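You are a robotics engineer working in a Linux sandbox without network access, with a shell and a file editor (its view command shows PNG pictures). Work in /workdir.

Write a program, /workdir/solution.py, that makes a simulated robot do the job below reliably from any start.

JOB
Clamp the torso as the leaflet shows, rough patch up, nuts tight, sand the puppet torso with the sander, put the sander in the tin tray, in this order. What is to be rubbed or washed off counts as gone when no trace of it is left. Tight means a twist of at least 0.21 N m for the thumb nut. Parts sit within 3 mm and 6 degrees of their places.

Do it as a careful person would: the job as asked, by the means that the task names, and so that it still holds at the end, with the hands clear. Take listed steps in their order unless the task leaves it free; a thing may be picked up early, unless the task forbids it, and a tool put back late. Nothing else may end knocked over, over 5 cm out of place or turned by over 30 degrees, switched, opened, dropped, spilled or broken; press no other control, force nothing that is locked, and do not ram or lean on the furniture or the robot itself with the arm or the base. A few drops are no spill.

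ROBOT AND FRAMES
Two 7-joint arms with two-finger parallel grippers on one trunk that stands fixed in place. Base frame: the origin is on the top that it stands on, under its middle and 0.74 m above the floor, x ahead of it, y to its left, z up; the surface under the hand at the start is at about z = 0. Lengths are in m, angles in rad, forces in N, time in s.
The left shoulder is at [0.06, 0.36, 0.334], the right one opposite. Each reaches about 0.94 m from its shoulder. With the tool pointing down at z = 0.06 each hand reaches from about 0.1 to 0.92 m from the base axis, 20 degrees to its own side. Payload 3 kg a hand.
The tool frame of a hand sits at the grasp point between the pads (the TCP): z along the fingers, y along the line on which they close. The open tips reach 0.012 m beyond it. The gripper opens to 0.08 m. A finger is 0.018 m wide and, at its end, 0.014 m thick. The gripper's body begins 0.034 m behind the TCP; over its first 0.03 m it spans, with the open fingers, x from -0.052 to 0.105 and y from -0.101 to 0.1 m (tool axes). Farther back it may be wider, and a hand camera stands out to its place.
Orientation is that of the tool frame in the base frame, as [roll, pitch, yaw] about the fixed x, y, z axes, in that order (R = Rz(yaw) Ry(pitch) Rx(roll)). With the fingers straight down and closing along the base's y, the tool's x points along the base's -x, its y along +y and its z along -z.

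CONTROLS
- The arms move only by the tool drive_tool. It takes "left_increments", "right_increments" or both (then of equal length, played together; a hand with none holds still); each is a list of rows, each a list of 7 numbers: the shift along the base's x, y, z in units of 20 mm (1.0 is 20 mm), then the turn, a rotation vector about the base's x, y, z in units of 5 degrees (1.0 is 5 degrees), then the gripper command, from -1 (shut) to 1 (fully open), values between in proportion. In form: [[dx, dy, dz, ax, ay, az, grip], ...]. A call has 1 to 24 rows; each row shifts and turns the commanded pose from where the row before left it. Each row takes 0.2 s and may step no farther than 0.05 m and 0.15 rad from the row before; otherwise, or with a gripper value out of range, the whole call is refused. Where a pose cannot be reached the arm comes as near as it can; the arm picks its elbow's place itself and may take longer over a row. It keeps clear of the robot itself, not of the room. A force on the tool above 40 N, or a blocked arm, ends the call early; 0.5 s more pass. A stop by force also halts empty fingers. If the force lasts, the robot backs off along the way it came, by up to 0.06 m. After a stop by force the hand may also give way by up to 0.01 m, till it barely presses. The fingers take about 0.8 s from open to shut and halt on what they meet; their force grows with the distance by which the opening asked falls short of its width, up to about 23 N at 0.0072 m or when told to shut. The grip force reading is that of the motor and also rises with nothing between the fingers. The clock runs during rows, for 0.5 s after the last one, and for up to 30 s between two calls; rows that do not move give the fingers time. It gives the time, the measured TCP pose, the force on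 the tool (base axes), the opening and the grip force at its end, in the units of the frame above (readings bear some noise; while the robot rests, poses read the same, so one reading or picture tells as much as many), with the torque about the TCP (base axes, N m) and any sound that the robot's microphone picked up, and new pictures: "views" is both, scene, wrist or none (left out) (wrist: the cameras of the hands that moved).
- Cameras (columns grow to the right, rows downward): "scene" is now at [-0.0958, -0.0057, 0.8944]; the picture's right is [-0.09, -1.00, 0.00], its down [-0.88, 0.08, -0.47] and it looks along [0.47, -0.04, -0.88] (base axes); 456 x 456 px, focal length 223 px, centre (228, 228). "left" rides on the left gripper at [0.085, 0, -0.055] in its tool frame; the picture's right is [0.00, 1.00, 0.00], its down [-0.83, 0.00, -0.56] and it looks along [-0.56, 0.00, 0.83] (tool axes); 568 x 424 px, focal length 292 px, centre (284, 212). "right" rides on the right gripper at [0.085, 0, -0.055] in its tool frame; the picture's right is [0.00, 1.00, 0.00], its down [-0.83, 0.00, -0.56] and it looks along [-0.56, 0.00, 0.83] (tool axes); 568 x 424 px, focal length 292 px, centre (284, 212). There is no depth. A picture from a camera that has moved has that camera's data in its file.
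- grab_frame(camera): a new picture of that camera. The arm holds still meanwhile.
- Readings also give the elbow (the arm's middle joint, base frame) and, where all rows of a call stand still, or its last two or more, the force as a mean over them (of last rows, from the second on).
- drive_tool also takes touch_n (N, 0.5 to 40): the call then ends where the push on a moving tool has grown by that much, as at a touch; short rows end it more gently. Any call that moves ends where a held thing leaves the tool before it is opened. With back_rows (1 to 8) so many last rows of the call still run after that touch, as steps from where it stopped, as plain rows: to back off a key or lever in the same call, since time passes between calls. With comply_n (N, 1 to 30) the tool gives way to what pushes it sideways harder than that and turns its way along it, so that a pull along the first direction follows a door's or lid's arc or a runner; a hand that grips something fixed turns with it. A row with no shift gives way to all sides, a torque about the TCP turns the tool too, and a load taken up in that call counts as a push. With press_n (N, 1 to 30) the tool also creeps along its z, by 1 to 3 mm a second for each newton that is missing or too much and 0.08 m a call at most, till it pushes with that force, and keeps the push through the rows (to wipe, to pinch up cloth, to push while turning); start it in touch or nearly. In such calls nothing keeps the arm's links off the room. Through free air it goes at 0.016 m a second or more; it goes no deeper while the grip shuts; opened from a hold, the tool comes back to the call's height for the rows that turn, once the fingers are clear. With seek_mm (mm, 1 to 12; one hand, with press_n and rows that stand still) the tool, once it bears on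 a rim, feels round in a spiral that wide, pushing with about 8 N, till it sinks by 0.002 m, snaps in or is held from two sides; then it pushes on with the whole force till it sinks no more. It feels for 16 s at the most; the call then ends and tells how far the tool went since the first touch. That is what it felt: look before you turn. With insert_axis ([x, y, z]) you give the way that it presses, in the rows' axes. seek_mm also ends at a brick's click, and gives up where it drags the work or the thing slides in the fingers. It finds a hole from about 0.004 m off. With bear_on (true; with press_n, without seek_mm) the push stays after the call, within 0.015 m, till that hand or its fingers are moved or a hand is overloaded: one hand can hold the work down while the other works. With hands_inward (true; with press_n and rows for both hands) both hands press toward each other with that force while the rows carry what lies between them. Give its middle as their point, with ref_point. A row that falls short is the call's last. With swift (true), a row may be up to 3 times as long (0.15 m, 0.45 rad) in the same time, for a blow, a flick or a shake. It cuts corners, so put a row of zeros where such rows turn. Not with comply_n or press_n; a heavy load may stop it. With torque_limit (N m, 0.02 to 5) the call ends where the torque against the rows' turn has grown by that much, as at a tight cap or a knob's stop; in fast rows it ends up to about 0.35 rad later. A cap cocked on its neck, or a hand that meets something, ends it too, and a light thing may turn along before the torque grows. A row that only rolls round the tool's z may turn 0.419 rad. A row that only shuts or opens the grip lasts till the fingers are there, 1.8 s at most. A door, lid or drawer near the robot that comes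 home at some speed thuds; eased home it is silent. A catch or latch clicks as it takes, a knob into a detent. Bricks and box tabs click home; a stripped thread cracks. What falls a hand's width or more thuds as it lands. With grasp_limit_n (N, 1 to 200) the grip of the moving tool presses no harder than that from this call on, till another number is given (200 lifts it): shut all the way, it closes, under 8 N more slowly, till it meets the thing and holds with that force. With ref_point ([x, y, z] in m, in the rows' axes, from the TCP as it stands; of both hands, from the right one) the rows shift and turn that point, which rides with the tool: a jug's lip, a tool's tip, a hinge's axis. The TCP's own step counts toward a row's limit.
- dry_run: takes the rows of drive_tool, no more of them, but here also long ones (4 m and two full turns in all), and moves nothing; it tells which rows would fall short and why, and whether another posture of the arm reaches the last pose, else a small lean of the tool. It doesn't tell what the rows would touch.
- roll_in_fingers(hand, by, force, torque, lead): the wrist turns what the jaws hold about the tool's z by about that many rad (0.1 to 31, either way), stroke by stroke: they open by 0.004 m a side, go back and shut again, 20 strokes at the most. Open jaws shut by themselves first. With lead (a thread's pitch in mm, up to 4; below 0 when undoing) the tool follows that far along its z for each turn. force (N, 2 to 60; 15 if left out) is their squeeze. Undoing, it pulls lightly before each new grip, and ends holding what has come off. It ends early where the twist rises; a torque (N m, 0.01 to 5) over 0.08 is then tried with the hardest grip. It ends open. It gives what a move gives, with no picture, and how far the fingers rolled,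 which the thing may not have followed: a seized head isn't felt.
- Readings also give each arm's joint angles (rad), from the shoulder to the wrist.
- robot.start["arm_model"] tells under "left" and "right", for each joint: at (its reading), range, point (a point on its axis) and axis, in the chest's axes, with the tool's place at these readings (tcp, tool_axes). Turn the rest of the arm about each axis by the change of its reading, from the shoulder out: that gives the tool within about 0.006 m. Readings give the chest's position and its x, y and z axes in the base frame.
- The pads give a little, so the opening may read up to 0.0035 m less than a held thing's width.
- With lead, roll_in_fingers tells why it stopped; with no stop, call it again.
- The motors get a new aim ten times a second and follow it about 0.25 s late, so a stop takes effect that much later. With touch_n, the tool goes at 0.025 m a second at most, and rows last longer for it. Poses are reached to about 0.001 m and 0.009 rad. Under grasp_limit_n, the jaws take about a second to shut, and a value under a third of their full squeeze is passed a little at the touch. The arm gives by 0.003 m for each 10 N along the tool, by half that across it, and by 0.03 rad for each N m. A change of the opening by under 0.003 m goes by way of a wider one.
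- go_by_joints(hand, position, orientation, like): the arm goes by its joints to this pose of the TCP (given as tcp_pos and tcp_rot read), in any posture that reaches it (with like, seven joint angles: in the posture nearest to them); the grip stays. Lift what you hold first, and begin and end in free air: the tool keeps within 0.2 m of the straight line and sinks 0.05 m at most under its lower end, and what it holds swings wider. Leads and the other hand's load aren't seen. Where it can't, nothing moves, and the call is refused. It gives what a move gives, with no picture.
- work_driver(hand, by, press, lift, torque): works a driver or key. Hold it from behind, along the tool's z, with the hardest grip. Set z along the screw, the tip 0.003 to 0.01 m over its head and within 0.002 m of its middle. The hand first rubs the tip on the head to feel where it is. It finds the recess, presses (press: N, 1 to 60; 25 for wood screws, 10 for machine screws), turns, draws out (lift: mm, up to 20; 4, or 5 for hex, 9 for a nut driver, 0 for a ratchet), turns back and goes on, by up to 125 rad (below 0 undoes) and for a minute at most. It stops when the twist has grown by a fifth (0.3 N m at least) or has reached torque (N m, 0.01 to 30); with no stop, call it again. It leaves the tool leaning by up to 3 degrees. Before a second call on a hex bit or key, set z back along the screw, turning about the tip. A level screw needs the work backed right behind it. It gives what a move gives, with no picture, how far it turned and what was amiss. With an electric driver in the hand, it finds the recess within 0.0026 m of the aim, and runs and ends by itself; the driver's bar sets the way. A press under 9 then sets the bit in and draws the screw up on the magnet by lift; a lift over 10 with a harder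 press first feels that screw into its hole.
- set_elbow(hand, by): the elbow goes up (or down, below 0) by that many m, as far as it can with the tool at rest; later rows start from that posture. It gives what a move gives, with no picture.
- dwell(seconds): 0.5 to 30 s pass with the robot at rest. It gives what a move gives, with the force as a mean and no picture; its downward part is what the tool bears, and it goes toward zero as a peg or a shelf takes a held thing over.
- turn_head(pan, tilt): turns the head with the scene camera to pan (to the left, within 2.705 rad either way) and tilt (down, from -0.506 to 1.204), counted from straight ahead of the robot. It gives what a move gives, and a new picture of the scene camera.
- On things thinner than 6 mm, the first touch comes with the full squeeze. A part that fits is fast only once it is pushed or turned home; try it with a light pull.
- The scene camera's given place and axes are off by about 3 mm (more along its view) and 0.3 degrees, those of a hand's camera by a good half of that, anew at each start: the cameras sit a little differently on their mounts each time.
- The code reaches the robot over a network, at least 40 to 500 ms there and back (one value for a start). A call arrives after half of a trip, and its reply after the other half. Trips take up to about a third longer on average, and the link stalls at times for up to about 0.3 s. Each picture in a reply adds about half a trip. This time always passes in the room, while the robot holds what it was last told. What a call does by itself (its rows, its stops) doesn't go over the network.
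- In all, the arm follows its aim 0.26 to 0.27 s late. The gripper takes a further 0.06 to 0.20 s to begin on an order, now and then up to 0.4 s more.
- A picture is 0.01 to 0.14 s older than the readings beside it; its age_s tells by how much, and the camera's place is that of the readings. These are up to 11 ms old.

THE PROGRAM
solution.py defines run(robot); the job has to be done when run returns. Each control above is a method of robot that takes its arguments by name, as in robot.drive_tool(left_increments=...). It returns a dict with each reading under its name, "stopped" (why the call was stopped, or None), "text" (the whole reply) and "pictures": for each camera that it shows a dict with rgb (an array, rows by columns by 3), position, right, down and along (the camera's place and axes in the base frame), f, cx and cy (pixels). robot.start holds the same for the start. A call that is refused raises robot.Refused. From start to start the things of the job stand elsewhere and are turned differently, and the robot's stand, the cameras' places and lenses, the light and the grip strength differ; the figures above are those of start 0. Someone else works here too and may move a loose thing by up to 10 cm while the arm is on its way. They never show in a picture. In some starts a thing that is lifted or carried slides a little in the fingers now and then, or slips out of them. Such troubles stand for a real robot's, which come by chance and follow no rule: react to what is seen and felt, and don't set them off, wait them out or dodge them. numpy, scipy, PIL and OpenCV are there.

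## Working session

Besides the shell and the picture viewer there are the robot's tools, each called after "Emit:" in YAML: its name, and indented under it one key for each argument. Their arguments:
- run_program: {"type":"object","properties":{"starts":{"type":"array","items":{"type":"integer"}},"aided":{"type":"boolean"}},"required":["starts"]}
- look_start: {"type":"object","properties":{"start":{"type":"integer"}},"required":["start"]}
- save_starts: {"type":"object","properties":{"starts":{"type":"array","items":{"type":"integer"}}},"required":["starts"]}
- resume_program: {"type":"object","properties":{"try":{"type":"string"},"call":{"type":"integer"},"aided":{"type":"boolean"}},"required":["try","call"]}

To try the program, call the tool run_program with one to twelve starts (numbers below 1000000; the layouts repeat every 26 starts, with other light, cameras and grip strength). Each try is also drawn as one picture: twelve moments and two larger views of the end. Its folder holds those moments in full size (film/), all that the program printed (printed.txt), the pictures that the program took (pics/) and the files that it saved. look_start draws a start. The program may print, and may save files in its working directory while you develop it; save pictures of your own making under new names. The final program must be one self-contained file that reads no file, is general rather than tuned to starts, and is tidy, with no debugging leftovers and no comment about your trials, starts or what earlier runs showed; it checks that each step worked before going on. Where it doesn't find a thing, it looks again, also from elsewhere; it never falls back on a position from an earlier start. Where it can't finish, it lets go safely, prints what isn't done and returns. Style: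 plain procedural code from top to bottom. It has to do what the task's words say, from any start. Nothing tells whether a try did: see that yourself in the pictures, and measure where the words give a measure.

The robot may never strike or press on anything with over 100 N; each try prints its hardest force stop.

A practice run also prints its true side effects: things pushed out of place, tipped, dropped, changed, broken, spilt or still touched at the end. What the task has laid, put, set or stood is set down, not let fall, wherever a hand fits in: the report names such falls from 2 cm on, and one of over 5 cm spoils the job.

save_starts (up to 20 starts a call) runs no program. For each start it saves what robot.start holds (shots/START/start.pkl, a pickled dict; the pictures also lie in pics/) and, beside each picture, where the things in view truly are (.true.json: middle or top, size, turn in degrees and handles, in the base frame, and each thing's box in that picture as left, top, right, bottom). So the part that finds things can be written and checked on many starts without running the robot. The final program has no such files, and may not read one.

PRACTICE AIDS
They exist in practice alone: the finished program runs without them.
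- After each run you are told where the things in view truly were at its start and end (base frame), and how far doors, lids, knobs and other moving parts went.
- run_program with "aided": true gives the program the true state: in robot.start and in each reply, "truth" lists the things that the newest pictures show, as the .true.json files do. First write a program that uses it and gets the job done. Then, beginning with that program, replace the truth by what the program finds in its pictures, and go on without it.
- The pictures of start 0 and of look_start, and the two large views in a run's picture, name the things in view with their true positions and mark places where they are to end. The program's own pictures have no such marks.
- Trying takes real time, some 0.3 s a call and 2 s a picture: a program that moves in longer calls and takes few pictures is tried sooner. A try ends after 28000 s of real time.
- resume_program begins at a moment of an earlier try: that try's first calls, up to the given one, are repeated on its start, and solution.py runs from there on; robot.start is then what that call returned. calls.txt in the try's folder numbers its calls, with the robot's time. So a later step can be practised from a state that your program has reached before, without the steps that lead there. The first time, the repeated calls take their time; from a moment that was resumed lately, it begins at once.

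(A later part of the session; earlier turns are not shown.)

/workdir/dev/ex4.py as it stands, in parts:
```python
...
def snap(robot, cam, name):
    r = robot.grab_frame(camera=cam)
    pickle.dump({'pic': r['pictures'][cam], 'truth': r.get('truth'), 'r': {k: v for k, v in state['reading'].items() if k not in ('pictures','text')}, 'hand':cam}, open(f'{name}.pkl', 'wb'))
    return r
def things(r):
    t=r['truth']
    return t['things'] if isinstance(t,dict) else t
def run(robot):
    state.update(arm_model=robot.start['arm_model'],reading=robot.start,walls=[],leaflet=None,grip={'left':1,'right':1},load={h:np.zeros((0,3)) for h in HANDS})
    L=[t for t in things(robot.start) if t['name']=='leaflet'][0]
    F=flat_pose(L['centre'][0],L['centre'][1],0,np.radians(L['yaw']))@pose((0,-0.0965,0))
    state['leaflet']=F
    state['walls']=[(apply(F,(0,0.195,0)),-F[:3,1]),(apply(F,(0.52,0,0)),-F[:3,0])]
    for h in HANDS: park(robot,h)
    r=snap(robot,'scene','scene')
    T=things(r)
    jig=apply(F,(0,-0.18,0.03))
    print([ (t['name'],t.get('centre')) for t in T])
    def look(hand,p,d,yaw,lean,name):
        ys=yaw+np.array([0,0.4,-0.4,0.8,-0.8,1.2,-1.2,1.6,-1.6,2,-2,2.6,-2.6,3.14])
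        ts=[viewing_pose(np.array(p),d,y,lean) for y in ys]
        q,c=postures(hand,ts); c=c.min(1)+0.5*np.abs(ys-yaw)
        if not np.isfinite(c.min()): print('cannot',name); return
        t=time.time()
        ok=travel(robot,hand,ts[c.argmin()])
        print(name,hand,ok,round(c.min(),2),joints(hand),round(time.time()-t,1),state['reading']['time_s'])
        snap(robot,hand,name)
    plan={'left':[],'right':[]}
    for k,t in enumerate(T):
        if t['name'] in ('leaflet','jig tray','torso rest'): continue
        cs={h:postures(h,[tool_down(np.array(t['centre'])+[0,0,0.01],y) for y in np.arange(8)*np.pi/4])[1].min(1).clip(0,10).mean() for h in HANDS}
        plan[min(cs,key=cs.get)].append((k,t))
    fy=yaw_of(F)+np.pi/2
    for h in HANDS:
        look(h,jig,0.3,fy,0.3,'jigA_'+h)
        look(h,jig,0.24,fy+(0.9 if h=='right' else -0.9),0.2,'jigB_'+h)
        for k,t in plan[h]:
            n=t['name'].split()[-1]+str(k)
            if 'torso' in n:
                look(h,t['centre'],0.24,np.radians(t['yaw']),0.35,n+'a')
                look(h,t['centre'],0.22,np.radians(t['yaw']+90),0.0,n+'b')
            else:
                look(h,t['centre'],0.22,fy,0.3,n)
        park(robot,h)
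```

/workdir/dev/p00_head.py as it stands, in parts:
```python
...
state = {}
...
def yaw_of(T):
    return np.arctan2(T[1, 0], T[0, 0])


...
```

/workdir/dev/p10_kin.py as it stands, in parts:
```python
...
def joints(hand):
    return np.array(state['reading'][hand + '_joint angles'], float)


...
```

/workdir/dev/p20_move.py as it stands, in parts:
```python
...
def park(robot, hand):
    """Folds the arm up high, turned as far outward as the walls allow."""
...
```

View /workdir/v/a.png

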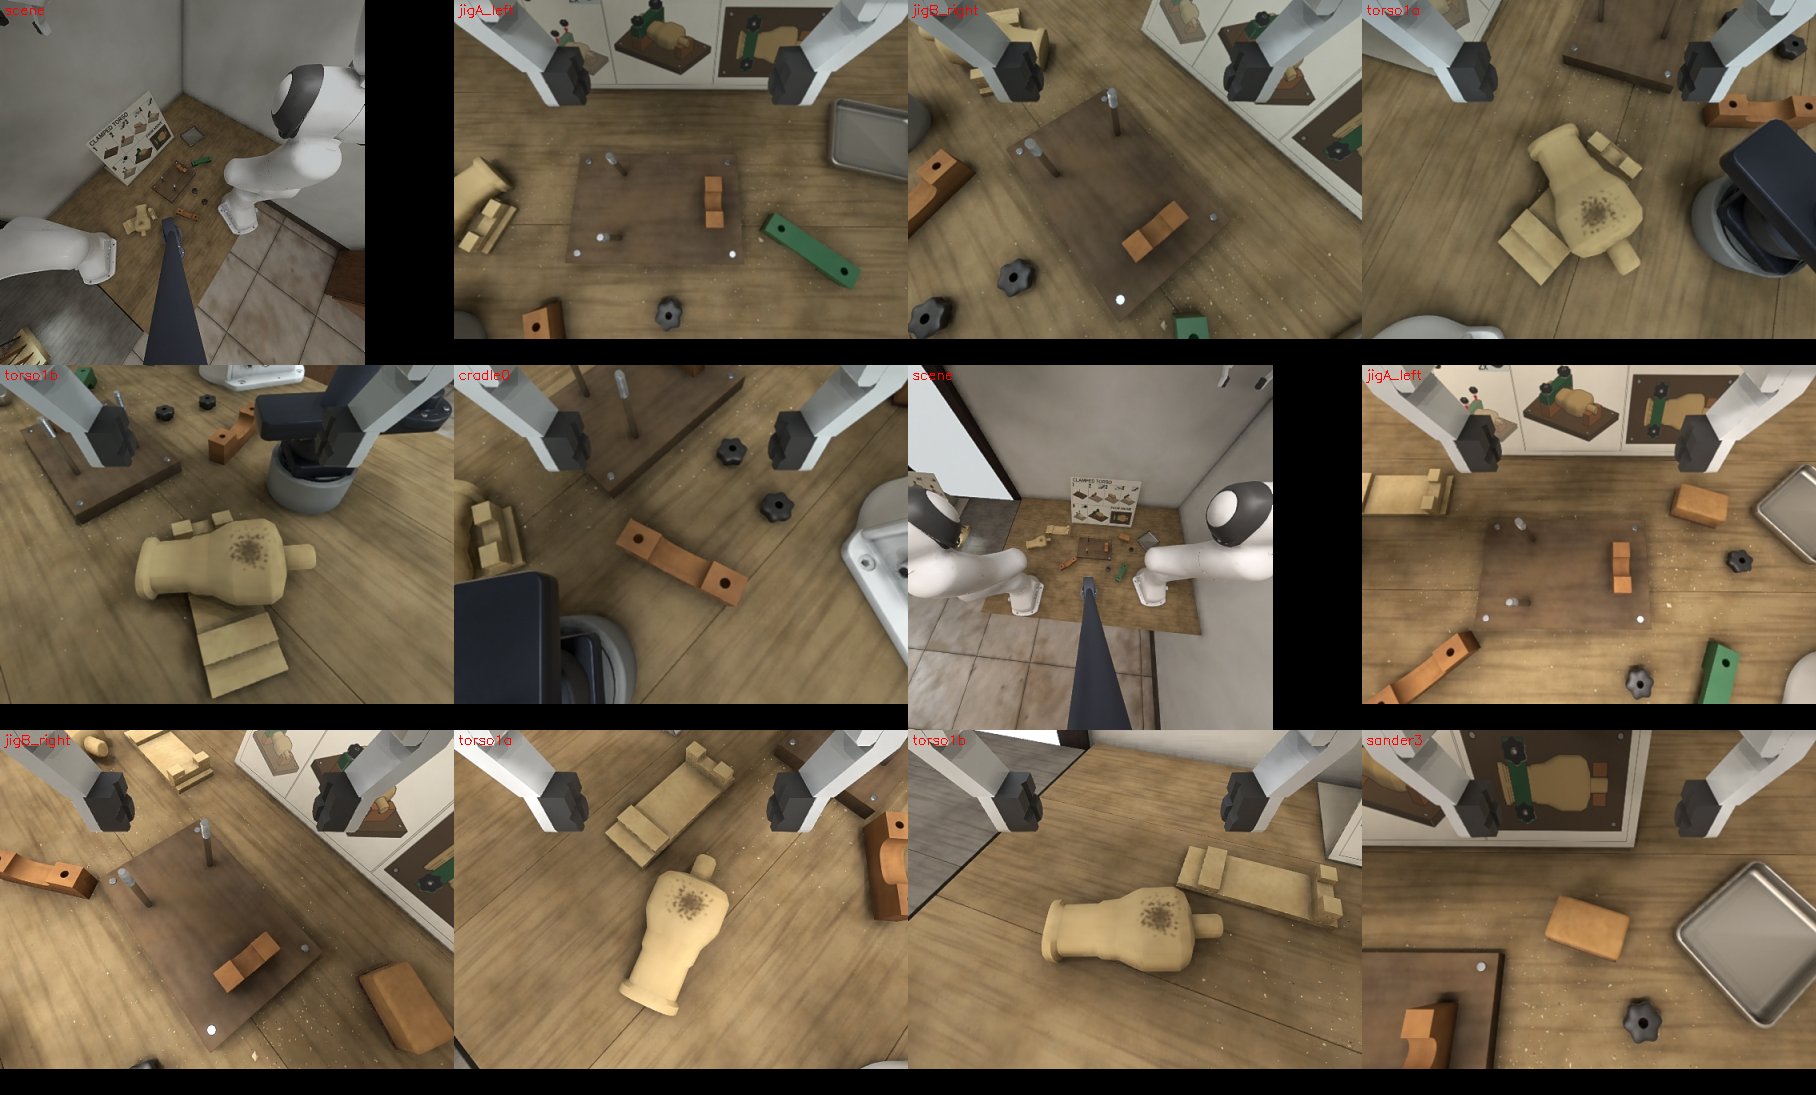

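```bash
cd /workdir; python3 - <<'E'
s=open('dev/ex4.py').read()
s=s.replace("    print([ (t['name'],t.get('centre')) for t in T])\n","""    def merge(r):
        for t in things(r):
            if 'centre' in t and not any(u['name']==t['name'] and u['centre']==t['centre'] for u in T if 'centre' in u): T.append(t)
    merge(robot.start)
""")
s=s.replace("        print(name,hand,ok,round(c.min(),2),joints(hand),round(time.time()-t,1),state['reading']['time_s'])\n        snap(robot,hand,name)","        if not ok: print(name,hand,ok,round(c.min(),2))\n        merge(snap(robot,hand,name))")
s=s.replace("    plan={'left':[],'right':[]}\n","    fy=yaw_of(F)+np.pi/2\n    look('left',np.array([0.3,-0.2,0]),0.5,-0.6,0.4,'over_left')\n    park(robot,'left')\n    plan={'left':[],'right':[]}\n")
s=s.replace("        park(robot,h)\n","        if h=='left': park(robot,h)\n    pickle.dump(T,open('T.pk','wb'))\n")
open('dev/ex4.py','w').write(s)
E
cat dev/p00_head.py dev/p10_kin.py dev/p20_move.py dev/ex4.py > solution.py
```

```text
(no output)
```

Emit:
run_program:
  starts: [0,2,4,5,6,7,8,9,10,11,12,13]
  aided: true

```text
start 0: the program ran to its end; ended at 51 s after 40 calls; force stops 0; side effects: none; picture: runs/008_start0/film.png
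truly, at the start (base frame, m): waist cradle middle [0.262, 0.109, 0.017], turned -71.0 degrees; puppet torso middle [0.419, 0.271, 0.031], turned -96.0 degrees; clamp bar middle [0.151, -0.12, 0.013], turned 132.0 degrees; thumb nut middle [0.195, 0.037, 0.009], turned -43.0 degrees; thumb nut middle [0.197, -0.289, 0.009], turned 11.0 degrees; sander middle [0.24, -0.214, 0.016], turned 145.0 degrees; jig tray top [0.386, -0.406, 0.004], turned -67.0 degrees; leaflet middle [0.623, -0.128, 0.133], turned -98.0 degrees; tin tray middle [0.386, -0.406, 0.009], turned -67.0 degrees; torso rest middle [0.419, 0.272, 0.014], turned -96.0 degrees
truly, at the end (base frame, m): waist cradle middle [0.262, 0.109, 0.017], turned -71.0 degrees; puppet torso middle [0.419, 0.271, 0.031], turned -96.0 degrees; clamp bar middle [0.151, -0.12, 0.013], turned 132.0 degrees; thumb nut middle [0.195, 0.037, 0.009], turned -43.0 degrees; thumb nut middle [0.197, -0.289, 0.009], turned 11.0 degrees; sander middle [0.24, -0.214, 0.016], turned 145.0 degrees; jig tray top [0.386, -0.406, 0.004], turned -67.0 degrees; tin tray middle [0.386, -0.406, 0.009], turned -67.0 degrees; leaflet middle [0.623, -0.128, 0.133], turned -98.0 degrees
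DBG refused it found no way there; nothing moved
DBG refused it found no way there; nothing moved
DBG refused it found no way there; nothing moved
DBG refused it found no way there; nothing moved
nut4 left False 1.34

start 2: the program ran to its end; ended at 53 s after 33 calls; force stops 0; side effects: none; picture: runs/008_start2/film.png
truly, at the start (base frame, m): waist cradle middle [0.129, -0.072, 0.017], turned 161.0 degrees; puppet torso middle [0.239, 0.307, 0.025], turned 125.0 degrees; clamp bar middle [0.296, -0.303, 0.013], turned -118.0 degrees; thumb nut middle [0.291, -0.382, 0.009], turned 22.0 degrees; thumb nut middle [0.389, -0.209, 0.009], turned 91.0 degrees; sander middle [0.484, -0.16, 0.016], turned 51.0 degrees; jig tray top [0.465, -0.307, 0.004], turned -87.0 degrees; leaflet middle [0.534, 0.05, 0.133], turned -54.0 degrees; tin tray middle [0.465, -0.307, 0.009], turned -87.0 degrees; torso rest middle [0.211, 0.214, 0.014], turned -71.0 degrees
truly, at the end (base frame, m): waist cradle middle [0.129, -0.072, 0.017], turned 161.0 degrees; puppet torso middle [0.239, 0.307, 0.025], turned 125.0 degrees; clamp bar middle [0.296, -0.303, 0.013], turned -118.0 degrees; thumb nut middle [0.291, -0.382, 0.009], turned 22.0 degrees; thumb nut middle [0.389, -0.209, 0.009], turned 91.0 degrees; sander middle [0.484, -0.16, 0.016], turned 51.0 degrees; jig tray top [0.465, -0.307, 0.004], turned -87.0 degrees; tin tray middle [0.465, -0.307, 0.009], turned -87.0 degrees; leaflet middle [0.534, 0.05, 0.133], turned -54.0 degrees

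start 4: the program ran to its end; ended at 64 s after 35 calls; force stops 0; side effects: none; picture: runs/008_start4/film.png
truly, at the start (base frame, m): waist cradle middle [0.137, -0.094, 0.017], turned -141.0 degrees; puppet torso middle [0.216, 0.236, 0.031], turned -71.0 degrees; clamp bar middle [0.211, -0.272, 0.013], turned -120.0 degrees; thumb nut middle [0.373, -0.284, 0.009], turned 135.0 degrees; thumb nut middle [0.254, -0.391, 0.009], turned -85.0 degrees; sander middle [0.511, -0.198, 0.016], turned 59.0 degrees; jig tray top [0.504, -0.415, 0.004], turned -130.0 degrees; leaflet middle [0.534, 0.05, 0.133], turned -54.0 degrees; tin tray middle [0.504, -0.415, 0.009], turned -130.0 degrees
truly, at the end (base frame, m): waist cradle middle [0.137, -0.094, 0.017], turned -141.0 degrees; puppet torso middle [0.216, 0.236, 0.031], turned -71.0 degrees; clamp bar middle [0.211, -0.272, 0.013], turned -120.0 degrees; thumb nut middle [0.373, -0.284, 0.009], turned 135.0 degrees; thumb nut middle [0.254, -0.391, 0.009], turned -85.0 degrees; sander middle [0.511, -0.198, 0.016], turned 59.0 degrees; jig tray top [0.504, -0.415, 0.004], turned -130.0 degrees; tin tray middle [0.504, -0.415, 0.009], turned -130.0 degrees; leaflet middle [0.534, 0.05, 0.133], turned -54.0 degrees
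DBG refused it found no way there; nothing moved
DBG refused it found no way there; nothing moved
DBG refused it found no way there; nothing moved
DBG refused it found no way there; nothing moved
nut6 left False 0.21

start 5: the program ran to its end; ended at 55 s after 31 calls; force stops 0; side effects: none; picture: runs/008_start5/film.png
truly, at the start (base frame, m): waist cradle middle [0.122, -0.087, 0.017], turned -64.0 degrees; puppet torso middle [0.244, 0.175, 0.031], turned -84.0 degrees; clamp bar middle [0.263, -0.304, 0.013], turned 91.0 degrees; thumb nut middle [0.412, -0.301, 0.009], turned -46.0 degrees; thumb nut middle [0.405, -0.384, 0.009], turned 166.0 degrees; sander middle [0.21, -0.214, 0.016], turned 126.0 degrees; jig tray top [0.616, -0.335, 0.004], turned -79.0 degrees; leaflet middle [0.584, 0.05, 0.133], turned -54.0 degrees; tin tray middle [0.616, -0.335, 0.009], turned -79.0 degrees; torso rest middle [0.244, 0.176, 0.014], turned -84.0 degrees
truly, at the end (base frame, m): waist cradle middle [0.122, -0.087, 0.017], turned -64.0 degrees; puppet torso middle [0.244, 0.175, 0.031], turned -84.0 degrees; clamp bar middle [0.263, -0.304, 0.013], turned 91.0 degrees; thumb nut middle [0.412, -0.301, 0.009], turned -46.0 degrees; thumb nut middle [0.405, -0.384, 0.009], turned 166.0 degrees; sander middle [0.21, -0.214, 0.016], turned 126.0 degrees; jig tray top [0.616, -0.335, 0.004], turned -79.0 degrees; tin tray middle [0.616, -0.335, 0.009], turned -79.0 degrees; leaflet middle [0.584, 0.05, 0.133], turned -54.0 degrees

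start 6: the program ran to its end; ended at 76 s after 35 calls; force stops 0; side effects: none; picture: runs/008_start6/film.png
truly, at the start (base frame, m): waist cradle middle [0.173, 0.091, 0.017], turned 169.0 degrees; puppet torso middle [0.429, 0.239, 0.03], turned 121.0 degrees; clamp bar middle [0.187, -0.198, 0.013], turned -113.0 degrees; thumb nut middle [0.209, -0.001, 0.009], turned 131.0 degrees; thumb nut middle [0.252, -0.149, 0.009], turned -67.0 degrees; sander middle [0.368, -0.204, 0.016], turned 2.0 degrees; jig tray top [0.44, -0.345, 0.004], turned -120.0 degrees; leaflet middle [0.625, -0.059, 0.133], turned -99.0 degrees; torso rest middle [0.439, 0.248, 0.014], turned -131.0 degrees; tin tray middle [0.44, -0.345, 0.009], turned -120.0 degrees
truly, at the end (base frame, m): waist cradle middle [0.173, 0.091, 0.017], turned 169.0 degrees; puppet torso middle [0.429, 0.239, 0.03], turned 121.0 degrees; clamp bar middle [0.187, -0.198, 0.013], turned -113.0 degrees; thumb nut middle [0.209, -0.001, 0.009], turned 131.0 degrees; thumb nut middle [0.252, -0.149, 0.009], turned -67.0 degrees; sander middle [0.368, -0.204, 0.016], turned 2.0 degrees; jig tray top [0.44, -0.345, 0.004], turned -120.0 degrees; tin tray middle [0.44, -0.345, 0.009], turned -120.0 degrees; leaflet middle [0.625, -0.059, 0.133], turned -99.0 degrees

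start 7: the program ran to its end; ended at 49 s after 32 calls; force stops 0; side effects: none; picture: runs/008_start7/film.png
truly, at the start (base frame, m): waist cradle middle [0.142, -0.086, 0.017], turned 8.0 degrees; puppet torso middle [0.114, 0.169, 0.031], turned -90.0 degrees; clamp bar middle [0.259, -0.434, 0.013], turned 16.0 degrees; thumb nut middle [0.226, -0.213, 0.009], turned -137.0 degrees; thumb nut middle [0.242, -0.278, 0.009], turned -27.0 degrees; sander middle [0.411, -0.255, 0.016], turned -67.0 degrees; jig tray top [0.486, -0.397, 0.004], turned -23.0 degrees; leaflet middle [0.539, 0.044, 0.133], turned -53.0 degrees; tin tray middle [0.486, -0.397, 0.009], turned -23.0 degrees
truly, at the end (base frame, m): waist cradle middle [0.142, -0.086, 0.017], turned 8.0 degrees; puppet torso middle [0.114, 0.169, 0.031], turned -90.0 degrees; clamp bar middle [0.259, -0.434, 0.013], turned 16.0 degrees; thumb nut middle [0.226, -0.213, 0.009], turned -137.0 degrees; thumb nut middle [0.242, -0.278, 0.009], turned -27.0 degrees; sander middle [0.411, -0.255, 0.016], turned -67.0 degrees; jig tray top [0.486, -0.397, 0.004], turned -23.0 degrees; tin tray middle [0.486, -0.397, 0.009], turned -23.0 degrees; leaflet middle [0.539, 0.044, 0.133], turned -53.0 degrees

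start 8: the program ran to its end; ended at 65 s after 38 calls; force stops 0; side effects: none; picture: runs/008_start8/film.png
truly, at the start (base frame, m): waist cradle middle [0.268, 0.01, 0.017], turned 152.0 degrees; puppet torso middle [0.574, 0.123, 0.024], turned 112.0 degrees; clamp bar middle [0.245, -0.368, 0.013], turned -40.0 degrees; thumb nut middle [0.277, -0.091, 0.009], turned 108.0 degrees; sander middle [0.34, -0.429, 0.016], turned -20.0 degrees; jig tray top [0.41, -0.57, 0.004], turned -86.0 degrees; torso rest middle [0.519, 0.047, 0.014], turned -84.0 degrees; leaflet middle [0.625, -0.272, 0.133], turned -99.0 degrees; tin tray middle [0.41, -0.57, 0.009], turned -86.0 degrees
truly, at the end (base frame, m): waist cradle middle [0.268, 0.01, 0.017], turned 152.0 degrees; puppet torso middle [0.574, 0.123, 0.024], turned 112.0 degrees; clamp bar middle [0.245, -0.368, 0.013], turned -40.0 degrees; thumb nut middle [0.277, -0.091, 0.009], turned 108.0 degrees; thumb nut middle [0.239, -0.527, 0.009], turned -122.0 degrees; sander middle [0.34, -0.429, 0.016], turned -20.0 degrees; jig tray top [0.41, -0.57, 0.004], turned -86.0 degrees; tin tray middle [0.41, -0.57, 0.009], turned -86.0 degrees
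DBG refused it found no way there; nothing moved
DBG refused it found no way there; nothing moved
DBG refused it found no way there; nothing moved
DBG refused it found no way there; nothing moved
bar2 left False 0.59

start 9: the program ran to its end; ended at 53 s after 39 calls; force stops 0; side effects: none; picture: runs/008_start9/film.png
truly, at the start (base frame, m): waist cradle middle [0.384, 0.132, 0.017], turned 45.0 degrees; puppet torso middle [0.504, 0.254, 0.032], turned -91.0 degrees; clamp bar middle [0.292, -0.247, 0.013], turned 57.0 degrees; thumb nut middle [0.13, -0.081, 0.009], turned -151.0 degrees; thumb nut middle [0.226, -0.376, 0.009], turned 154.0 degrees; sander middle [0.431, -0.257, 0.016], turned -29.0 degrees; jig tray top [0.421, -0.409, 0.004], turned -138.0 degrees; torso rest middle [0.517, 0.235, 0.014], turned -81.0 degrees; leaflet middle [0.625, -0.13, 0.133], turned -99.0 degrees; tin tray middle [0.421, -0.409, 0.009], turned -138.0 degrees
truly, at the end (base frame, m): waist cradle middle [0.384, 0.132, 0.017], turned 45.0 degrees; puppet torso middle [0.504, 0.254, 0.032], turned -91.0 degrees; clamp bar middle [0.292, -0.247, 0.013], turned 57.0 degrees; thumb nut middle [0.13, -0.081, 0.009], turned -151.0 degrees; thumb nut middle [0.226, -0.376, 0.009], turned 154.0 degrees; sander middle [0.431, -0.257, 0.016], turned -29.0 degrees; jig tray top [0.421, -0.409, 0.004], turned -138.0 degrees; tin tray middle [0.421, -0.409, 0.009], turned -138.0 degrees; leaflet middle [0.625, -0.13, 0.133], turned -99.0 degrees
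DBG refused it found no way there; nothing moved
DBG refused it found no way there; nothing moved
DBG refused it found no way there; nothing moved

start 10: the program ran to its end; ended at 54 s after 35 calls; force stops 0; side effects: none; picture: runs/008_start10/film.png
truly, at the start (base frame, m): waist cradle middle [0.205, 0.12, 0.017], turned 55.0 degrees; puppet torso middle [0.481, 0.306, 0.031], turned -92.0 degrees; clamp bar middle [0.16, -0.215, 0.013], turned -8.0 degrees; thumb nut middle [0.236, -0.104, 0.009], turned 134.0 degrees; thumb nut middle [0.179, 0.025, 0.009], turned -7.0 degrees; sander middle [0.403, -0.19, 0.016], turned 1.0 degrees; jig tray top [0.337, -0.329, 0.004], turned -52.0 degrees; leaflet middle [0.625, -0.06, 0.133], turned -99.0 degrees; torso rest middle [0.481, 0.307, 0.014], turned -92.0 degrees
truly, at the end (base frame, m): waist cradle middle [0.205, 0.12, 0.017], turned 55.0 degrees; puppet torso middle [0.481, 0.306, 0.031], turned -92.0 degrees; clamp bar middle [0.16, -0.215, 0.013], turned -8.0 degrees; thumb nut middle [0.236, -0.104, 0.009], turned 134.0 degrees; thumb nut middle [0.179, 0.025, 0.009], turned -7.0 degrees; sander middle [0.403, -0.19, 0.016], turned 1.0 degrees; jig tray top [0.337, -0.329, 0.004], turned -52.0 degrees; tin tray middle [0.337, -0.329, 0.009], turned -52.0 degrees; leaflet middle [0.625, -0.06, 0.133], turned -99.0 degrees

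start 11: the program ran to its end; ended at 68 s after 33 calls; force stops 0; side effects: none; picture: runs/008_start11/film.png
truly, at the start (base frame, m): waist cradle middle [0.199, 0.041, 0.017], turned -6.0 degrees; puppet torso middle [0.477, 0.324, 0.024], turned 132.0 degrees; clamp bar middle [0.319, -0.18, 0.013], turned 120.0 degrees; thumb nut middle [0.104, -0.143, 0.009], turned 83.0 degrees; sander middle [0.444, -0.182, 0.016], turned 2.0 degrees; jig tray top [0.423, -0.372, 0.004], turned -85.0 degrees; leaflet middle [0.625, -0.06, 0.133], turned -99.0 degrees; torso rest middle [0.534, 0.28, 0.014], turned -115.0 degrees
truly, at the end (base frame, m): waist cradle middle [0.199, 0.041, 0.017], turned -6.0 degrees; puppet torso middle [0.477, 0.324, 0.024], turned 132.0 degrees; clamp bar middle [0.319, -0.18, 0.013], turned 120.0 degrees; thumb nut middle [0.104, -0.143, 0.009], turned 83.0 degrees; thumb nut middle [0.22, -0.122, 0.009], turned -153.0 degrees; sander middle [0.444, -0.182, 0.016], turned 2.0 degrees; jig tray top [0.423, -0.372, 0.004], turned -85.0 degrees; leaflet middle [0.625, -0.06, 0.133], turned -99.0 degrees; tin tray middle [0.423, -0.372, 0.009], turned -85.0 degrees

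start 12: the program ran to its end; ended at 49 s after 31 calls; force stops 0; side effects: none; picture: runs/008_start12/film.png
truly, at the start (base frame, m): waist cradle middle [0.193, 0.025, 0.017], turned -51.0 degrees; puppet torso middle [0.202, 0.238, 0.032], turned 5.0 degrees; clamp bar middle [0.383, -0.278, 0.013], turned -2.0 degrees; thumb nut middle [0.213, -0.281, 0.009], turned 176.0 degrees; sander middle [0.472, -0.15, 0.016], turned 36.0 degrees; jig tray top [0.582, -0.295, 0.004], turned -80.0 degrees; tin tray middle [0.582, -0.295, 0.009], turned -80.0 degrees; leaflet middle [0.534, 0.05, 0.133], turned -54.0 degrees; torso rest middle [0.212, 0.22, 0.014], turned -28.0 degrees
truly, at the end (base frame, m): waist cradle middle [0.193, 0.025, 0.017], turned -51.0 degrees; puppet torso middle [0.202, 0.238, 0.032], turned 5.0 degrees; clamp bar middle [0.383, -0.278, 0.013], turned -2.0 degrees; thumb nut middle [0.324, -0.461, 0.009], turned -18.0 degrees; thumb nut middle [0.213, -0.281, 0.009], turned 176.0 degrees; sander middle [0.472, -0.15, 0.016], turned 36.0 degrees; jig tray top [0.582, -0.295, 0.004], turned -80.0 degrees; tin tray middle [0.582, -0.295, 0.009], turned -80.0 degrees

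start 13: the program ran to its end; ended at 60 s after 36 calls; force stops 0; side effects: none; picture: runs/008_start13/film.png
truly, at the start (base frame, m): waist cradle middle [0.3, 0.072, 0.017], turned 162.0 degrees; puppet torso middle [0.459, 0.263, 0.029], turned 119.0 degrees; clamp bar middle [0.281, -0.345, 0.013], turned -87.0 degrees; thumb nut middle [0.222, -0.065, 0.009], turned -40.0 degrees; thumb nut middle [0.173, -0.234, 0.009], turned -40.0 degrees; sander middle [0.411, -0.363, 0.016], turned -28.0 degrees; jig tray top [0.335, -0.503, 0.004], turned 177.0 degrees; leaflet middle [0.625, -0.201, 0.133], turned -99.0 degrees; torso rest middle [0.477, 0.175, 0.014], turned -95.0 degrees
truly, at the end (base frame, m): waist cradle middle [0.3, 0.072, 0.017], turned 162.0 degrees; puppet torso middle [0.459, 0.263, 0.029], turned 119.0 degrees; clamp bar middle [0.281, -0.345, 0.013], turned -87.0 degrees; thumb nut middle [0.222, -0.065, 0.009], turned -40.0 degrees; thumb nut middle [0.173, -0.234, 0.009], turned -40.0 degrees; sander middle [0.411, -0.363, 0.016], turned -28.0 degrees; jig tray top [0.335, -0.503, 0.004], turned 177.0 degrees; tin tray middle [0.335, -0.503, 0.009], turned 177.0 degrees; leaflet middle [0.625, -0.201, 0.133], turned -99.0 degrees
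DBG refused it found no way there; nothing moved
DBG refused it found no way there; nothing moved
DBG refused it found no way there; nothing moved
DBG refused it found no way there; nothing moved
nut4 left False 0.42
```

Emit:
run_program:
  starts: [14,15,16,17,18,19,20,21,22,23,24,25]
  aided: true

```text
start 14: the program ran to its end; ended at 81 s after 37 calls; force stops 0; side effects: none; picture: runs/009_start14/film.png
truly, at the start (base frame, m): waist cradle middle [0.137, 0.099, 0.017], turned -143.0 degrees; puppet torso middle [0.502, 0.31, 0.026], turned 70.0 degrees; clamp bar middle [0.108, -0.142, 0.013], turned -168.0 degrees; thumb nut middle [0.004, -0.192, 0.009], turned 140.0 degrees; sander middle [0.248, -0.205, 0.016], turned 176.0 degrees; jig tray top [0.321, -0.371, 0.004], turned -87.0 degrees; leaflet middle [0.554, -0.059, 0.133], turned -99.0 degrees; torso rest middle [0.434, 0.257, 0.014], turned -99.0 degrees; tin tray middle [0.321, -0.371, 0.009], turned -87.0 degrees
truly, at the end (base frame, m): waist cradle middle [0.137, 0.099, 0.017], turned -143.0 degrees; puppet torso middle [0.502, 0.31, 0.026], turned 70.0 degrees; clamp bar middle [0.108, -0.142, 0.013], turned -168.0 degrees; thumb nut middle [0.004, -0.192, 0.009], turned 140.0 degrees; thumb nut middle [0.175, -0.242, 0.009], turned 95.0 degrees; sander middle [0.248, -0.205, 0.016], turned 176.0 degrees; jig tray top [0.321, -0.371, 0.004], turned -87.0 degrees; torso rest middle [0.434, 0.257, 0.014], turned -99.0 degrees; leaflet middle [0.554, -0.059, 0.133], turned -99.0 degrees

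start 15: the program ran to its end; ended at 59 s after 36 calls; force stops 0; side effects: none; picture: runs/009_start15/film.png
truly, at the start (base frame, m): waist cradle middle [0.16, 0.083, 0.017], turned 107.0 degrees; puppet torso middle [0.59, 0.379, 0.025], turned -22.0 degrees; clamp bar middle [0.188, -0.262, 0.013], turned 150.0 degrees; thumb nut middle [0.179, -0.011, 0.009], turned 30.0 degrees; thumb nut middle [0.216, -0.086, 0.009], turned 143.0 degrees; sander middle [0.438, -0.212, 0.016], turned 12.0 degrees; jig tray top [0.347, -0.303, 0.004], turned -131.0 degrees; leaflet middle [0.625, -0.059, 0.133], turned -99.0 degrees; torso rest middle [0.521, 0.303, 0.014], turned -126.0 degrees
truly, at the end (base frame, m): waist cradle middle [0.16, 0.083, 0.017], turned 107.0 degrees; puppet torso middle [0.59, 0.379, 0.025], turned -22.0 degrees; clamp bar middle [0.188, -0.262, 0.013], turned 150.0 degrees; thumb nut middle [0.179, -0.011, 0.009], turned 30.0 degrees; thumb nut middle [0.216, -0.086, 0.009], turned 143.0 degrees; sander middle [0.438, -0.212, 0.016], turned 12.0 degrees; jig tray top [0.347, -0.303, 0.004], turned -131.0 degrees; tin tray middle [0.347, -0.303, 0.009], turned -131.0 degrees; leaflet middle [0.633, -0.101, 0.133], turned -100.0 degrees

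start 16: the program ran to its end; ended at 58 s after 35 calls; force stops 0; side effects: none; picture: runs/009_start16/film.png
truly, at the start (base frame, m): waist cradle middle [0.319, 0.099, 0.017], turned 62.0 degrees; puppet torso middle [0.475, 0.139, 0.031], turned -100.0 degrees; clamp bar middle [0.203, -0.103, 0.013], turned 31.0 degrees; thumb nut middle [0.336, -0.288, 0.009], turned 65.0 degrees; thumb nut middle [0.224, -0.315, 0.009], turned 84.0 degrees; sander middle [0.43, -0.357, 0.016], turned 6.0 degrees; jig tray top [0.266, -0.48, 0.004], turned -16.0 degrees; torso rest middle [0.475, 0.14, 0.014], turned -100.0 degrees; leaflet middle [0.625, -0.201, 0.133], turned -99.0 degrees; tin tray middle [0.266, -0.48, 0.009], turned -16.0 degrees
truly, at the end (base frame, m): waist cradle middle [0.319, 0.099, 0.017], turned 62.0 degrees; puppet torso middle [0.475, 0.139, 0.031], turned -100.0 degrees; clamp bar middle [0.203, -0.103, 0.013], turned 31.0 degrees; thumb nut middle [0.336, -0.288, 0.009], turned 65.0 degrees; thumb nut middle [0.224, -0.315, 0.009], turned 84.0 degrees; sander middle [0.43, -0.357, 0.016], turned 6.0 degrees; jig tray top [0.266, -0.48, 0.004], turned -16.0 degrees; tin tray middle [0.266, -0.48, 0.009], turned -16.0 degrees; leaflet middle [0.625, -0.201, 0.133], turned -99.0 degrees

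start 17: the program ran to its end; ended at 54 s after 31 calls; force stops 0; side effects: none; picture: runs/009_start17/film.png
truly, at the start (base frame, m): waist cradle middle [0.129, -0.006, 0.017], turned 105.0 degrees; puppet torso middle [0.219, 0.233, 0.024], turned 89.0 degrees; clamp bar middle [0.365, -0.292, 0.013], turned 157.0 degrees; thumb nut middle [0.541, -0.306, 0.009], turned -107.0 degrees; thumb nut middle [0.282, -0.259, 0.009], turned -33.0 degrees; sander middle [0.461, -0.242, 0.016], turned 86.0 degrees; jig tray top [0.512, -0.412, 0.004], turned 100.0 degrees; leaflet middle [0.533, 0.047, 0.133], turned -52.0 degrees; tin tray middle [0.512, -0.412, 0.009], turned 100.0 degrees; torso rest middle [0.173, 0.187, 0.014], turned -63.0 degrees
truly, at the end (base frame, m): waist cradle middle [0.129, -0.006, 0.017], turned 105.0 degrees; puppet torso middle [0.219, 0.233, 0.024], turned 89.0 degrees; clamp bar middle [0.365, -0.292, 0.013], turned 157.0 degrees; thumb nut middle [0.541, -0.306, 0.009], turned -107.0 degrees; thumb nut middle [0.282, -0.259, 0.009], turned -33.0 degrees; sander middle [0.461, -0.242, 0.016], turned 86.0 degrees; jig tray top [0.512, -0.412, 0.004], turned 100.0 degrees; tin tray middle [0.512, -0.412, 0.009], turned 100.0 degrees; leaflet middle [0.533, 0.047, 0.133], turned -52.0 degrees

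start 18: the program ran to its end; ended at 59 s after 35 calls; force stops 0; side effects: none; picture: runs/009_start18/film.png
truly, at the start (base frame, m): waist cradle middle [0.321, 0.089, 0.017], turned -67.0 degrees; puppet torso middle [0.612, 0.21, 0.024], turned -53.0 degrees; clamp bar middle [0.166, -0.128, 0.013], turned -147.0 degrees; thumb nut middle [0.347, -0.351, 0.009], turned -165.0 degrees; thumb nut middle [0.306, -0.298, 0.009], turned -101.0 degrees; sander middle [0.217, -0.249, 0.016], turned -149.0 degrees; jig tray top [0.418, -0.465, 0.004], turned -104.0 degrees; leaflet middle [0.625, -0.201, 0.133], turned -99.0 degrees; torso rest middle [0.542, 0.144, 0.014], turned -96.0 degrees; tin tray middle [0.418, -0.465, 0.009], turned -104.0 degrees
truly, at the end (base frame, m): waist cradle middle [0.321, 0.089, 0.017], turned -67.0 degrees; puppet torso middle [0.612, 0.21, 0.024], turned -53.0 degrees; clamp bar middle [0.166, -0.128, 0.013], turned -147.0 degrees; thumb nut middle [0.347, -0.351, 0.009], turned -165.0 degrees; thumb nut middle [0.306, -0.298, 0.009], turned -101.0 degrees; sander middle [0.217, -0.249, 0.016], turned -149.0 degrees; jig tray top [0.418, -0.465, 0.004], turned -104.0 degrees; tin tray middle [0.418, -0.465, 0.009], turned -104.0 degrees; leaflet middle [0.625, -0.201, 0.133], turned -99.0 degrees

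start 19: the program ran to its end; ended at 66 s after 37 calls; force stops 0; side effects: none; picture: runs/009_start19/film.png
truly, at the start (base frame, m): waist cradle middle [0.174, 0.051, 0.017], turned 98.0 degrees; puppet torso middle [0.336, 0.295, 0.023], turned -139.0 degrees; clamp bar middle [0.195, -0.287, 0.013], turned -160.0 degrees; thumb nut middle [0.113, -0.109, 0.009], turned 119.0 degrees; thumb nut middle [0.315, -0.311, 0.009], turned -72.0 degrees; sander middle [0.277, -0.163, 0.016], turned -118.0 degrees; jig tray top [0.436, -0.357, 0.004], turned -121.0 degrees; leaflet middle [0.625, -0.06, 0.133], turned -99.0 degrees; torso rest middle [0.506, 0.257, 0.014], turned -99.0 degrees; tin tray middle [0.436, -0.357, 0.009], turned -121.0 degrees
truly, at the end (base frame, m): waist cradle middle [0.174, 0.051, 0.017], turned 98.0 degrees; puppet torso middle [0.336, 0.295, 0.023], turned -139.0 degrees; clamp bar middle [0.195, -0.287, 0.013], turned -160.0 degrees; thumb nut middle [0.113, -0.109, 0.009], turned 119.0 degrees; thumb nut middle [0.315, -0.311, 0.009], turned -72.0 degrees; sander middle [0.277, -0.163, 0.016], turned -118.0 degrees; jig tray top [0.436, -0.357, 0.004], turned -121.0 degrees; tin tray middle [0.436, -0.357, 0.009], turned -121.0 degrees; leaflet middle [0.625, -0.06, 0.133], turned -99.0 degrees
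DBG refused it found no way there; nothing moved
DBG refused it found no way there; nothing moved

start 20: the program ran to its end; ended at 55 s after 32 calls; force stops 0; side effects: none; picture: runs/009_start20/film.png
truly, at the start (base frame, m): waist cradle middle [0.142, 0.007, 0.017], turned -48.0 degrees; puppet torso middle [0.233, 0.226, 0.031], turned -83.0 degrees; clamp bar middle [0.397, -0.282, 0.013], turned -177.0 degrees; thumb nut middle [0.357, -0.424, 0.009], turned -134.0 degrees; thumb nut middle [0.346, -0.36, 0.009], turned 6.0 degrees; sander middle [0.153, -0.144, 0.016], turned 5.0 degrees; jig tray top [0.571, -0.305, 0.004], turned -75.0 degrees; leaflet middle [0.534, 0.05, 0.133], turned -54.0 degrees; tin tray middle [0.571, -0.305, 0.009], turned -75.0 degrees; torso rest middle [0.233, 0.226, 0.014], turned -83.0 degrees
truly, at the end (base frame, m): waist cradle middle [0.142, 0.007, 0.017], turned -48.0 degrees; puppet torso middle [0.233, 0.226, 0.031], turned -83.0 degrees; clamp bar middle [0.397, -0.282, 0.013], turned -177.0 degrees; thumb nut middle [0.357, -0.424, 0.009], turned -134.0 degrees; thumb nut middle [0.346, -0.36, 0.009], turned 6.0 degrees; sander middle [0.153, -0.144, 0.016], turned 5.0 degrees; jig tray top [0.571, -0.305, 0.004], turned -75.0 degrees; tin tray middle [0.571, -0.305, 0.009], turned -75.0 degrees; leaflet middle [0.534, 0.05, 0.133], turned -54.0 degrees

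start 21: the program ran to its end; ended at 63 s after 39 calls; force stops 0; side effects: none; picture: runs/009_start21/film.png
truly, at the start (base frame, m): waist cradle middle [0.204, 0.076, 0.017], turned -29.0 degrees; puppet torso middle [0.385, 0.282, 0.023], turned -138.0 degrees; clamp bar middle [0.203, -0.284, 0.013], turned 20.0 degrees; sander middle [0.142, -0.126, 0.016], turned 42.0 degrees; jig tray top [0.48, -0.429, 0.004], turned -79.0 degrees; leaflet middle [0.623, -0.119, 0.133], turned -97.0 degrees; tin tray middle [0.48, -0.429, 0.009], turned -79.0 degrees; torso rest middle [0.506, 0.186, 0.014], turned -99.0 degrees
truly, at the end (base frame, m): waist cradle middle [0.204, 0.076, 0.017], turned -29.0 degrees; puppet torso middle [0.385, 0.282, 0.023], turned -138.0 degrees; clamp bar middle [0.203, -0.284, 0.013], turned 20.0 degrees; thumb nut middle [0.379, -0.253, 0.009], turned 122.0 degrees; thumb nut middle [0.236, -0.191, 0.009], turned 75.0 degrees; sander middle [0.142, -0.126, 0.016], turned 42.0 degrees; jig tray top [0.48, -0.429, 0.004], turned -79.0 degrees; tin tray middle [0.48, -0.429, 0.009], turned -79.0 degrees; leaflet middle [0.623, -0.119, 0.133], turned -97.0 degrees
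DBG refused it found no way there; nothing moved

start 22: the program ran to its end; ended at 80 s after 35 calls; force stops 0; side effects: none; picture: runs/009_start22/film.png
truly, at the start (base frame, m): waist cradle middle [0.168, 0.057, 0.017], turned 157.0 degrees; puppet torso middle [0.418, 0.409, 0.028], turned 90.0 degrees; clamp bar middle [0.341, -0.187, 0.013], turned -103.0 degrees; thumb nut middle [0.129, -0.155, 0.009], turned -24.0 degrees; thumb nut middle [0.258, -0.221, 0.009], turned -15.0 degrees; sander middle [0.193, -0.059, 0.016], turned 95.0 degrees; jig tray top [0.412, -0.377, 0.004], turned -71.0 degrees; leaflet middle [0.62, -0.066, 0.133], turned -97.0 degrees; torso rest middle [0.467, 0.325, 0.014], turned -78.0 degrees; tin tray middle [0.412, -0.377, 0.009], turned -71.0 degrees
truly, at the end (base frame, m): waist cradle middle [0.168, 0.057, 0.017], turned 157.0 degrees; puppet torso middle [0.418, 0.409, 0.028], turned 90.0 degrees; clamp bar middle [0.341, -0.187, 0.013], turned -103.0 degrees; thumb nut middle [0.129, -0.155, 0.009], turned -24.0 degrees; thumb nut middle [0.258, -0.221, 0.009], turned -15.0 degrees; sander middle [0.193, -0.059, 0.016], turned 95.0 degrees; jig tray top [0.412, -0.377, 0.004], turned -71.0 degrees; tin tray middle [0.412, -0.377, 0.009], turned -71.0 degrees; leaflet middle [0.62, -0.066, 0.133], turned -97.0 degrees

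start 23: the program ran to its end; ended at 46 s after 32 calls; force stops 0; side effects: none; picture: runs/009_start23/film.png
truly, at the start (base frame, m): waist cradle middle [0.155, 0.06, 0.017], turned 126.0 degrees; puppet torso middle [0.158, 0.177, 0.028], turned 17.0 degrees; clamp bar middle [0.285, -0.311, 0.013], turned -42.0 degrees; thumb nut middle [0.375, -0.251, 0.009], turned 122.0 degrees; thumb nut middle [0.347, -0.435, 0.009], turned -36.0 degrees; sander middle [0.158, -0.175, 0.016], turned -80.0 degrees; jig tray top [0.598, -0.297, 0.004], turned -31.0 degrees; leaflet middle [0.551, 0.029, 0.133], turned -55.0 degrees; tin tray middle [0.598, -0.297, 0.009], turned -31.0 degrees
truly, at the end (base frame, m): waist cradle middle [0.155, 0.06, 0.017], turned 126.0 degrees; puppet torso middle [0.158, 0.177, 0.028], turned 17.0 degrees; clamp bar middle [0.285, -0.311, 0.013], turned -42.0 degrees; thumb nut middle [0.375, -0.251, 0.009], turned 122.0 degrees; thumb nut middle [0.347, -0.435, 0.009], turned -36.0 degrees; sander middle [0.158, -0.175, 0.016], turned -80.0 degrees; jig tray top [0.598, -0.297, 0.004], turned -31.0 degrees; tin tray middle [0.598, -0.297, 0.009], turned -31.0 degrees; leaflet middle [0.551, 0.029, 0.133], turned -55.0 degrees

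start 24: the program ran to its end; ended at 61 s after 37 calls; force stops 0; side effects: none; picture: runs/009_start24/film.png
truly, at the start (base frame, m): waist cradle middle [0.145, -0.117, 0.017], turned 16.0 degrees; puppet torso middle [0.06, 0.172, 0.023], turned -177.0 degrees; clamp bar middle [0.434, -0.332, 0.013], turned 123.0 degrees; thumb nut middle [0.319, -0.266, 0.009], turned -37.0 degrees; thumb nut middle [0.426, -0.247, 0.009], turned -79.0 degrees; sander middle [0.223, -0.284, 0.016], turned 28.0 degrees; jig tray top [0.598, -0.333, 0.004], turned -34.0 degrees; leaflet middle [0.534, 0.05, 0.133], turned -54.0 degrees; tin tray middle [0.598, -0.333, 0.009], turned -34.0 degrees; torso rest middle [0.226, 0.189, 0.014], turned -54.0 degrees
truly, at the end (base frame, m): waist cradle middle [0.145, -0.117, 0.017], turned 16.0 degrees; puppet torso middle [0.06, 0.172, 0.023], turned -177.0 degrees; clamp bar middle [0.434, -0.332, 0.013], turned 123.0 degrees; thumb nut middle [0.319, -0.266, 0.009], turned -37.0 degrees; thumb nut middle [0.426, -0.247, 0.009], turned -79.0 degrees; sander middle [0.223, -0.284, 0.016], turned 28.0 degrees; jig tray top [0.598, -0.333, 0.004], turned -34.0 degrees; tin tray middle [0.598, -0.333, 0.009], turned -34.0 degrees; leaflet middle [0.534, 0.05, 0.133], turned -54.0 degrees
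DBG refused it found no way there; nothing moved
DBG refused it found no way there; nothing moved
DBG refused it found no way there; nothing moved
DBG refused it found no way there; nothing moved
torso1b right False 2.2

start 25: the program ran to its end; ended at 50 s after 35 calls; force stops 0; side effects: none; picture: runs/009_start25/film.png
truly, at the start (base frame, m): waist cradle middle [0.084, -0.126, 0.017], turned -138.0 degrees; puppet torso middle [0.074, 0.166, 0.023], turned -65.0 degrees; clamp bar middle [0.337, -0.483, 0.013], turned 53.0 degrees; thumb nut middle [0.328, -0.248, 0.009], turned 113.0 degrees; sander middle [0.407, -0.242, 0.016], turned 31.0 degrees; jig tray top [0.549, -0.39, 0.004], turned -70.0 degrees; leaflet middle [0.534, 0.05, 0.133], turned -54.0 degrees; tin tray middle [0.549, -0.39, 0.009], turned -70.0 degrees; torso rest middle [0.226, 0.189, 0.014], turned -54.0 degrees
truly, at the end (base frame, m): waist cradle middle [0.084, -0.126, 0.017], turned -138.0 degrees; puppet torso middle [0.074, 0.166, 0.023], turned -65.0 degrees; clamp bar middle [0.337, -0.483, 0.013], turned 53.0 degrees; thumb nut middle [0.328, -0.248, 0.009], turned 113.0 degrees; thumb nut middle [0.182, -0.249, 0.009], turned 36.0 degrees; sander middle [0.407, -0.242, 0.016], turned 31.0 degrees; jig tray top [0.549, -0.39, 0.004], turned -70.0 degrees; tin tray middle [0.549, -0.39, 0.009], turned -70.0 degrees; leaflet middle [0.534, 0.05, 0.133], turned -54.0 degrees
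DBG refused it found no way there; nothing moved
DBG refused it found no way there; nothing moved
DBG refused it found no way there; nothing moved
DBG refused it found no way there; nothing moved
nut9 left False 0.87
```

```bash
cd /workdir; python3 - <<'E'
import pickle,glob,numpy as np,cv2
from PIL import Image
ims=[]
for s in range(26):
    f=sorted(glob.glob(f'runs/00[789]_start{s}/torso*a.pkl'))
    if not f: print('none',s); continue
    im=pickle.load(open(f[0],'rb'))['pic']['rgb'][::-1,::-1][110:380,150:420].copy()
    cv2.putText(im,str(s),(5,20),0,0.7,(255,0,0),2); ims.append(im)
while len(ims)%7: ims.append(0*ims[0])
Image.fromarray(np.vstack([np.hstack(ims[i:i+7]) for i in range(0,len(ims),7)])).save('v/a.png')
E
```

```text
(no output)
```

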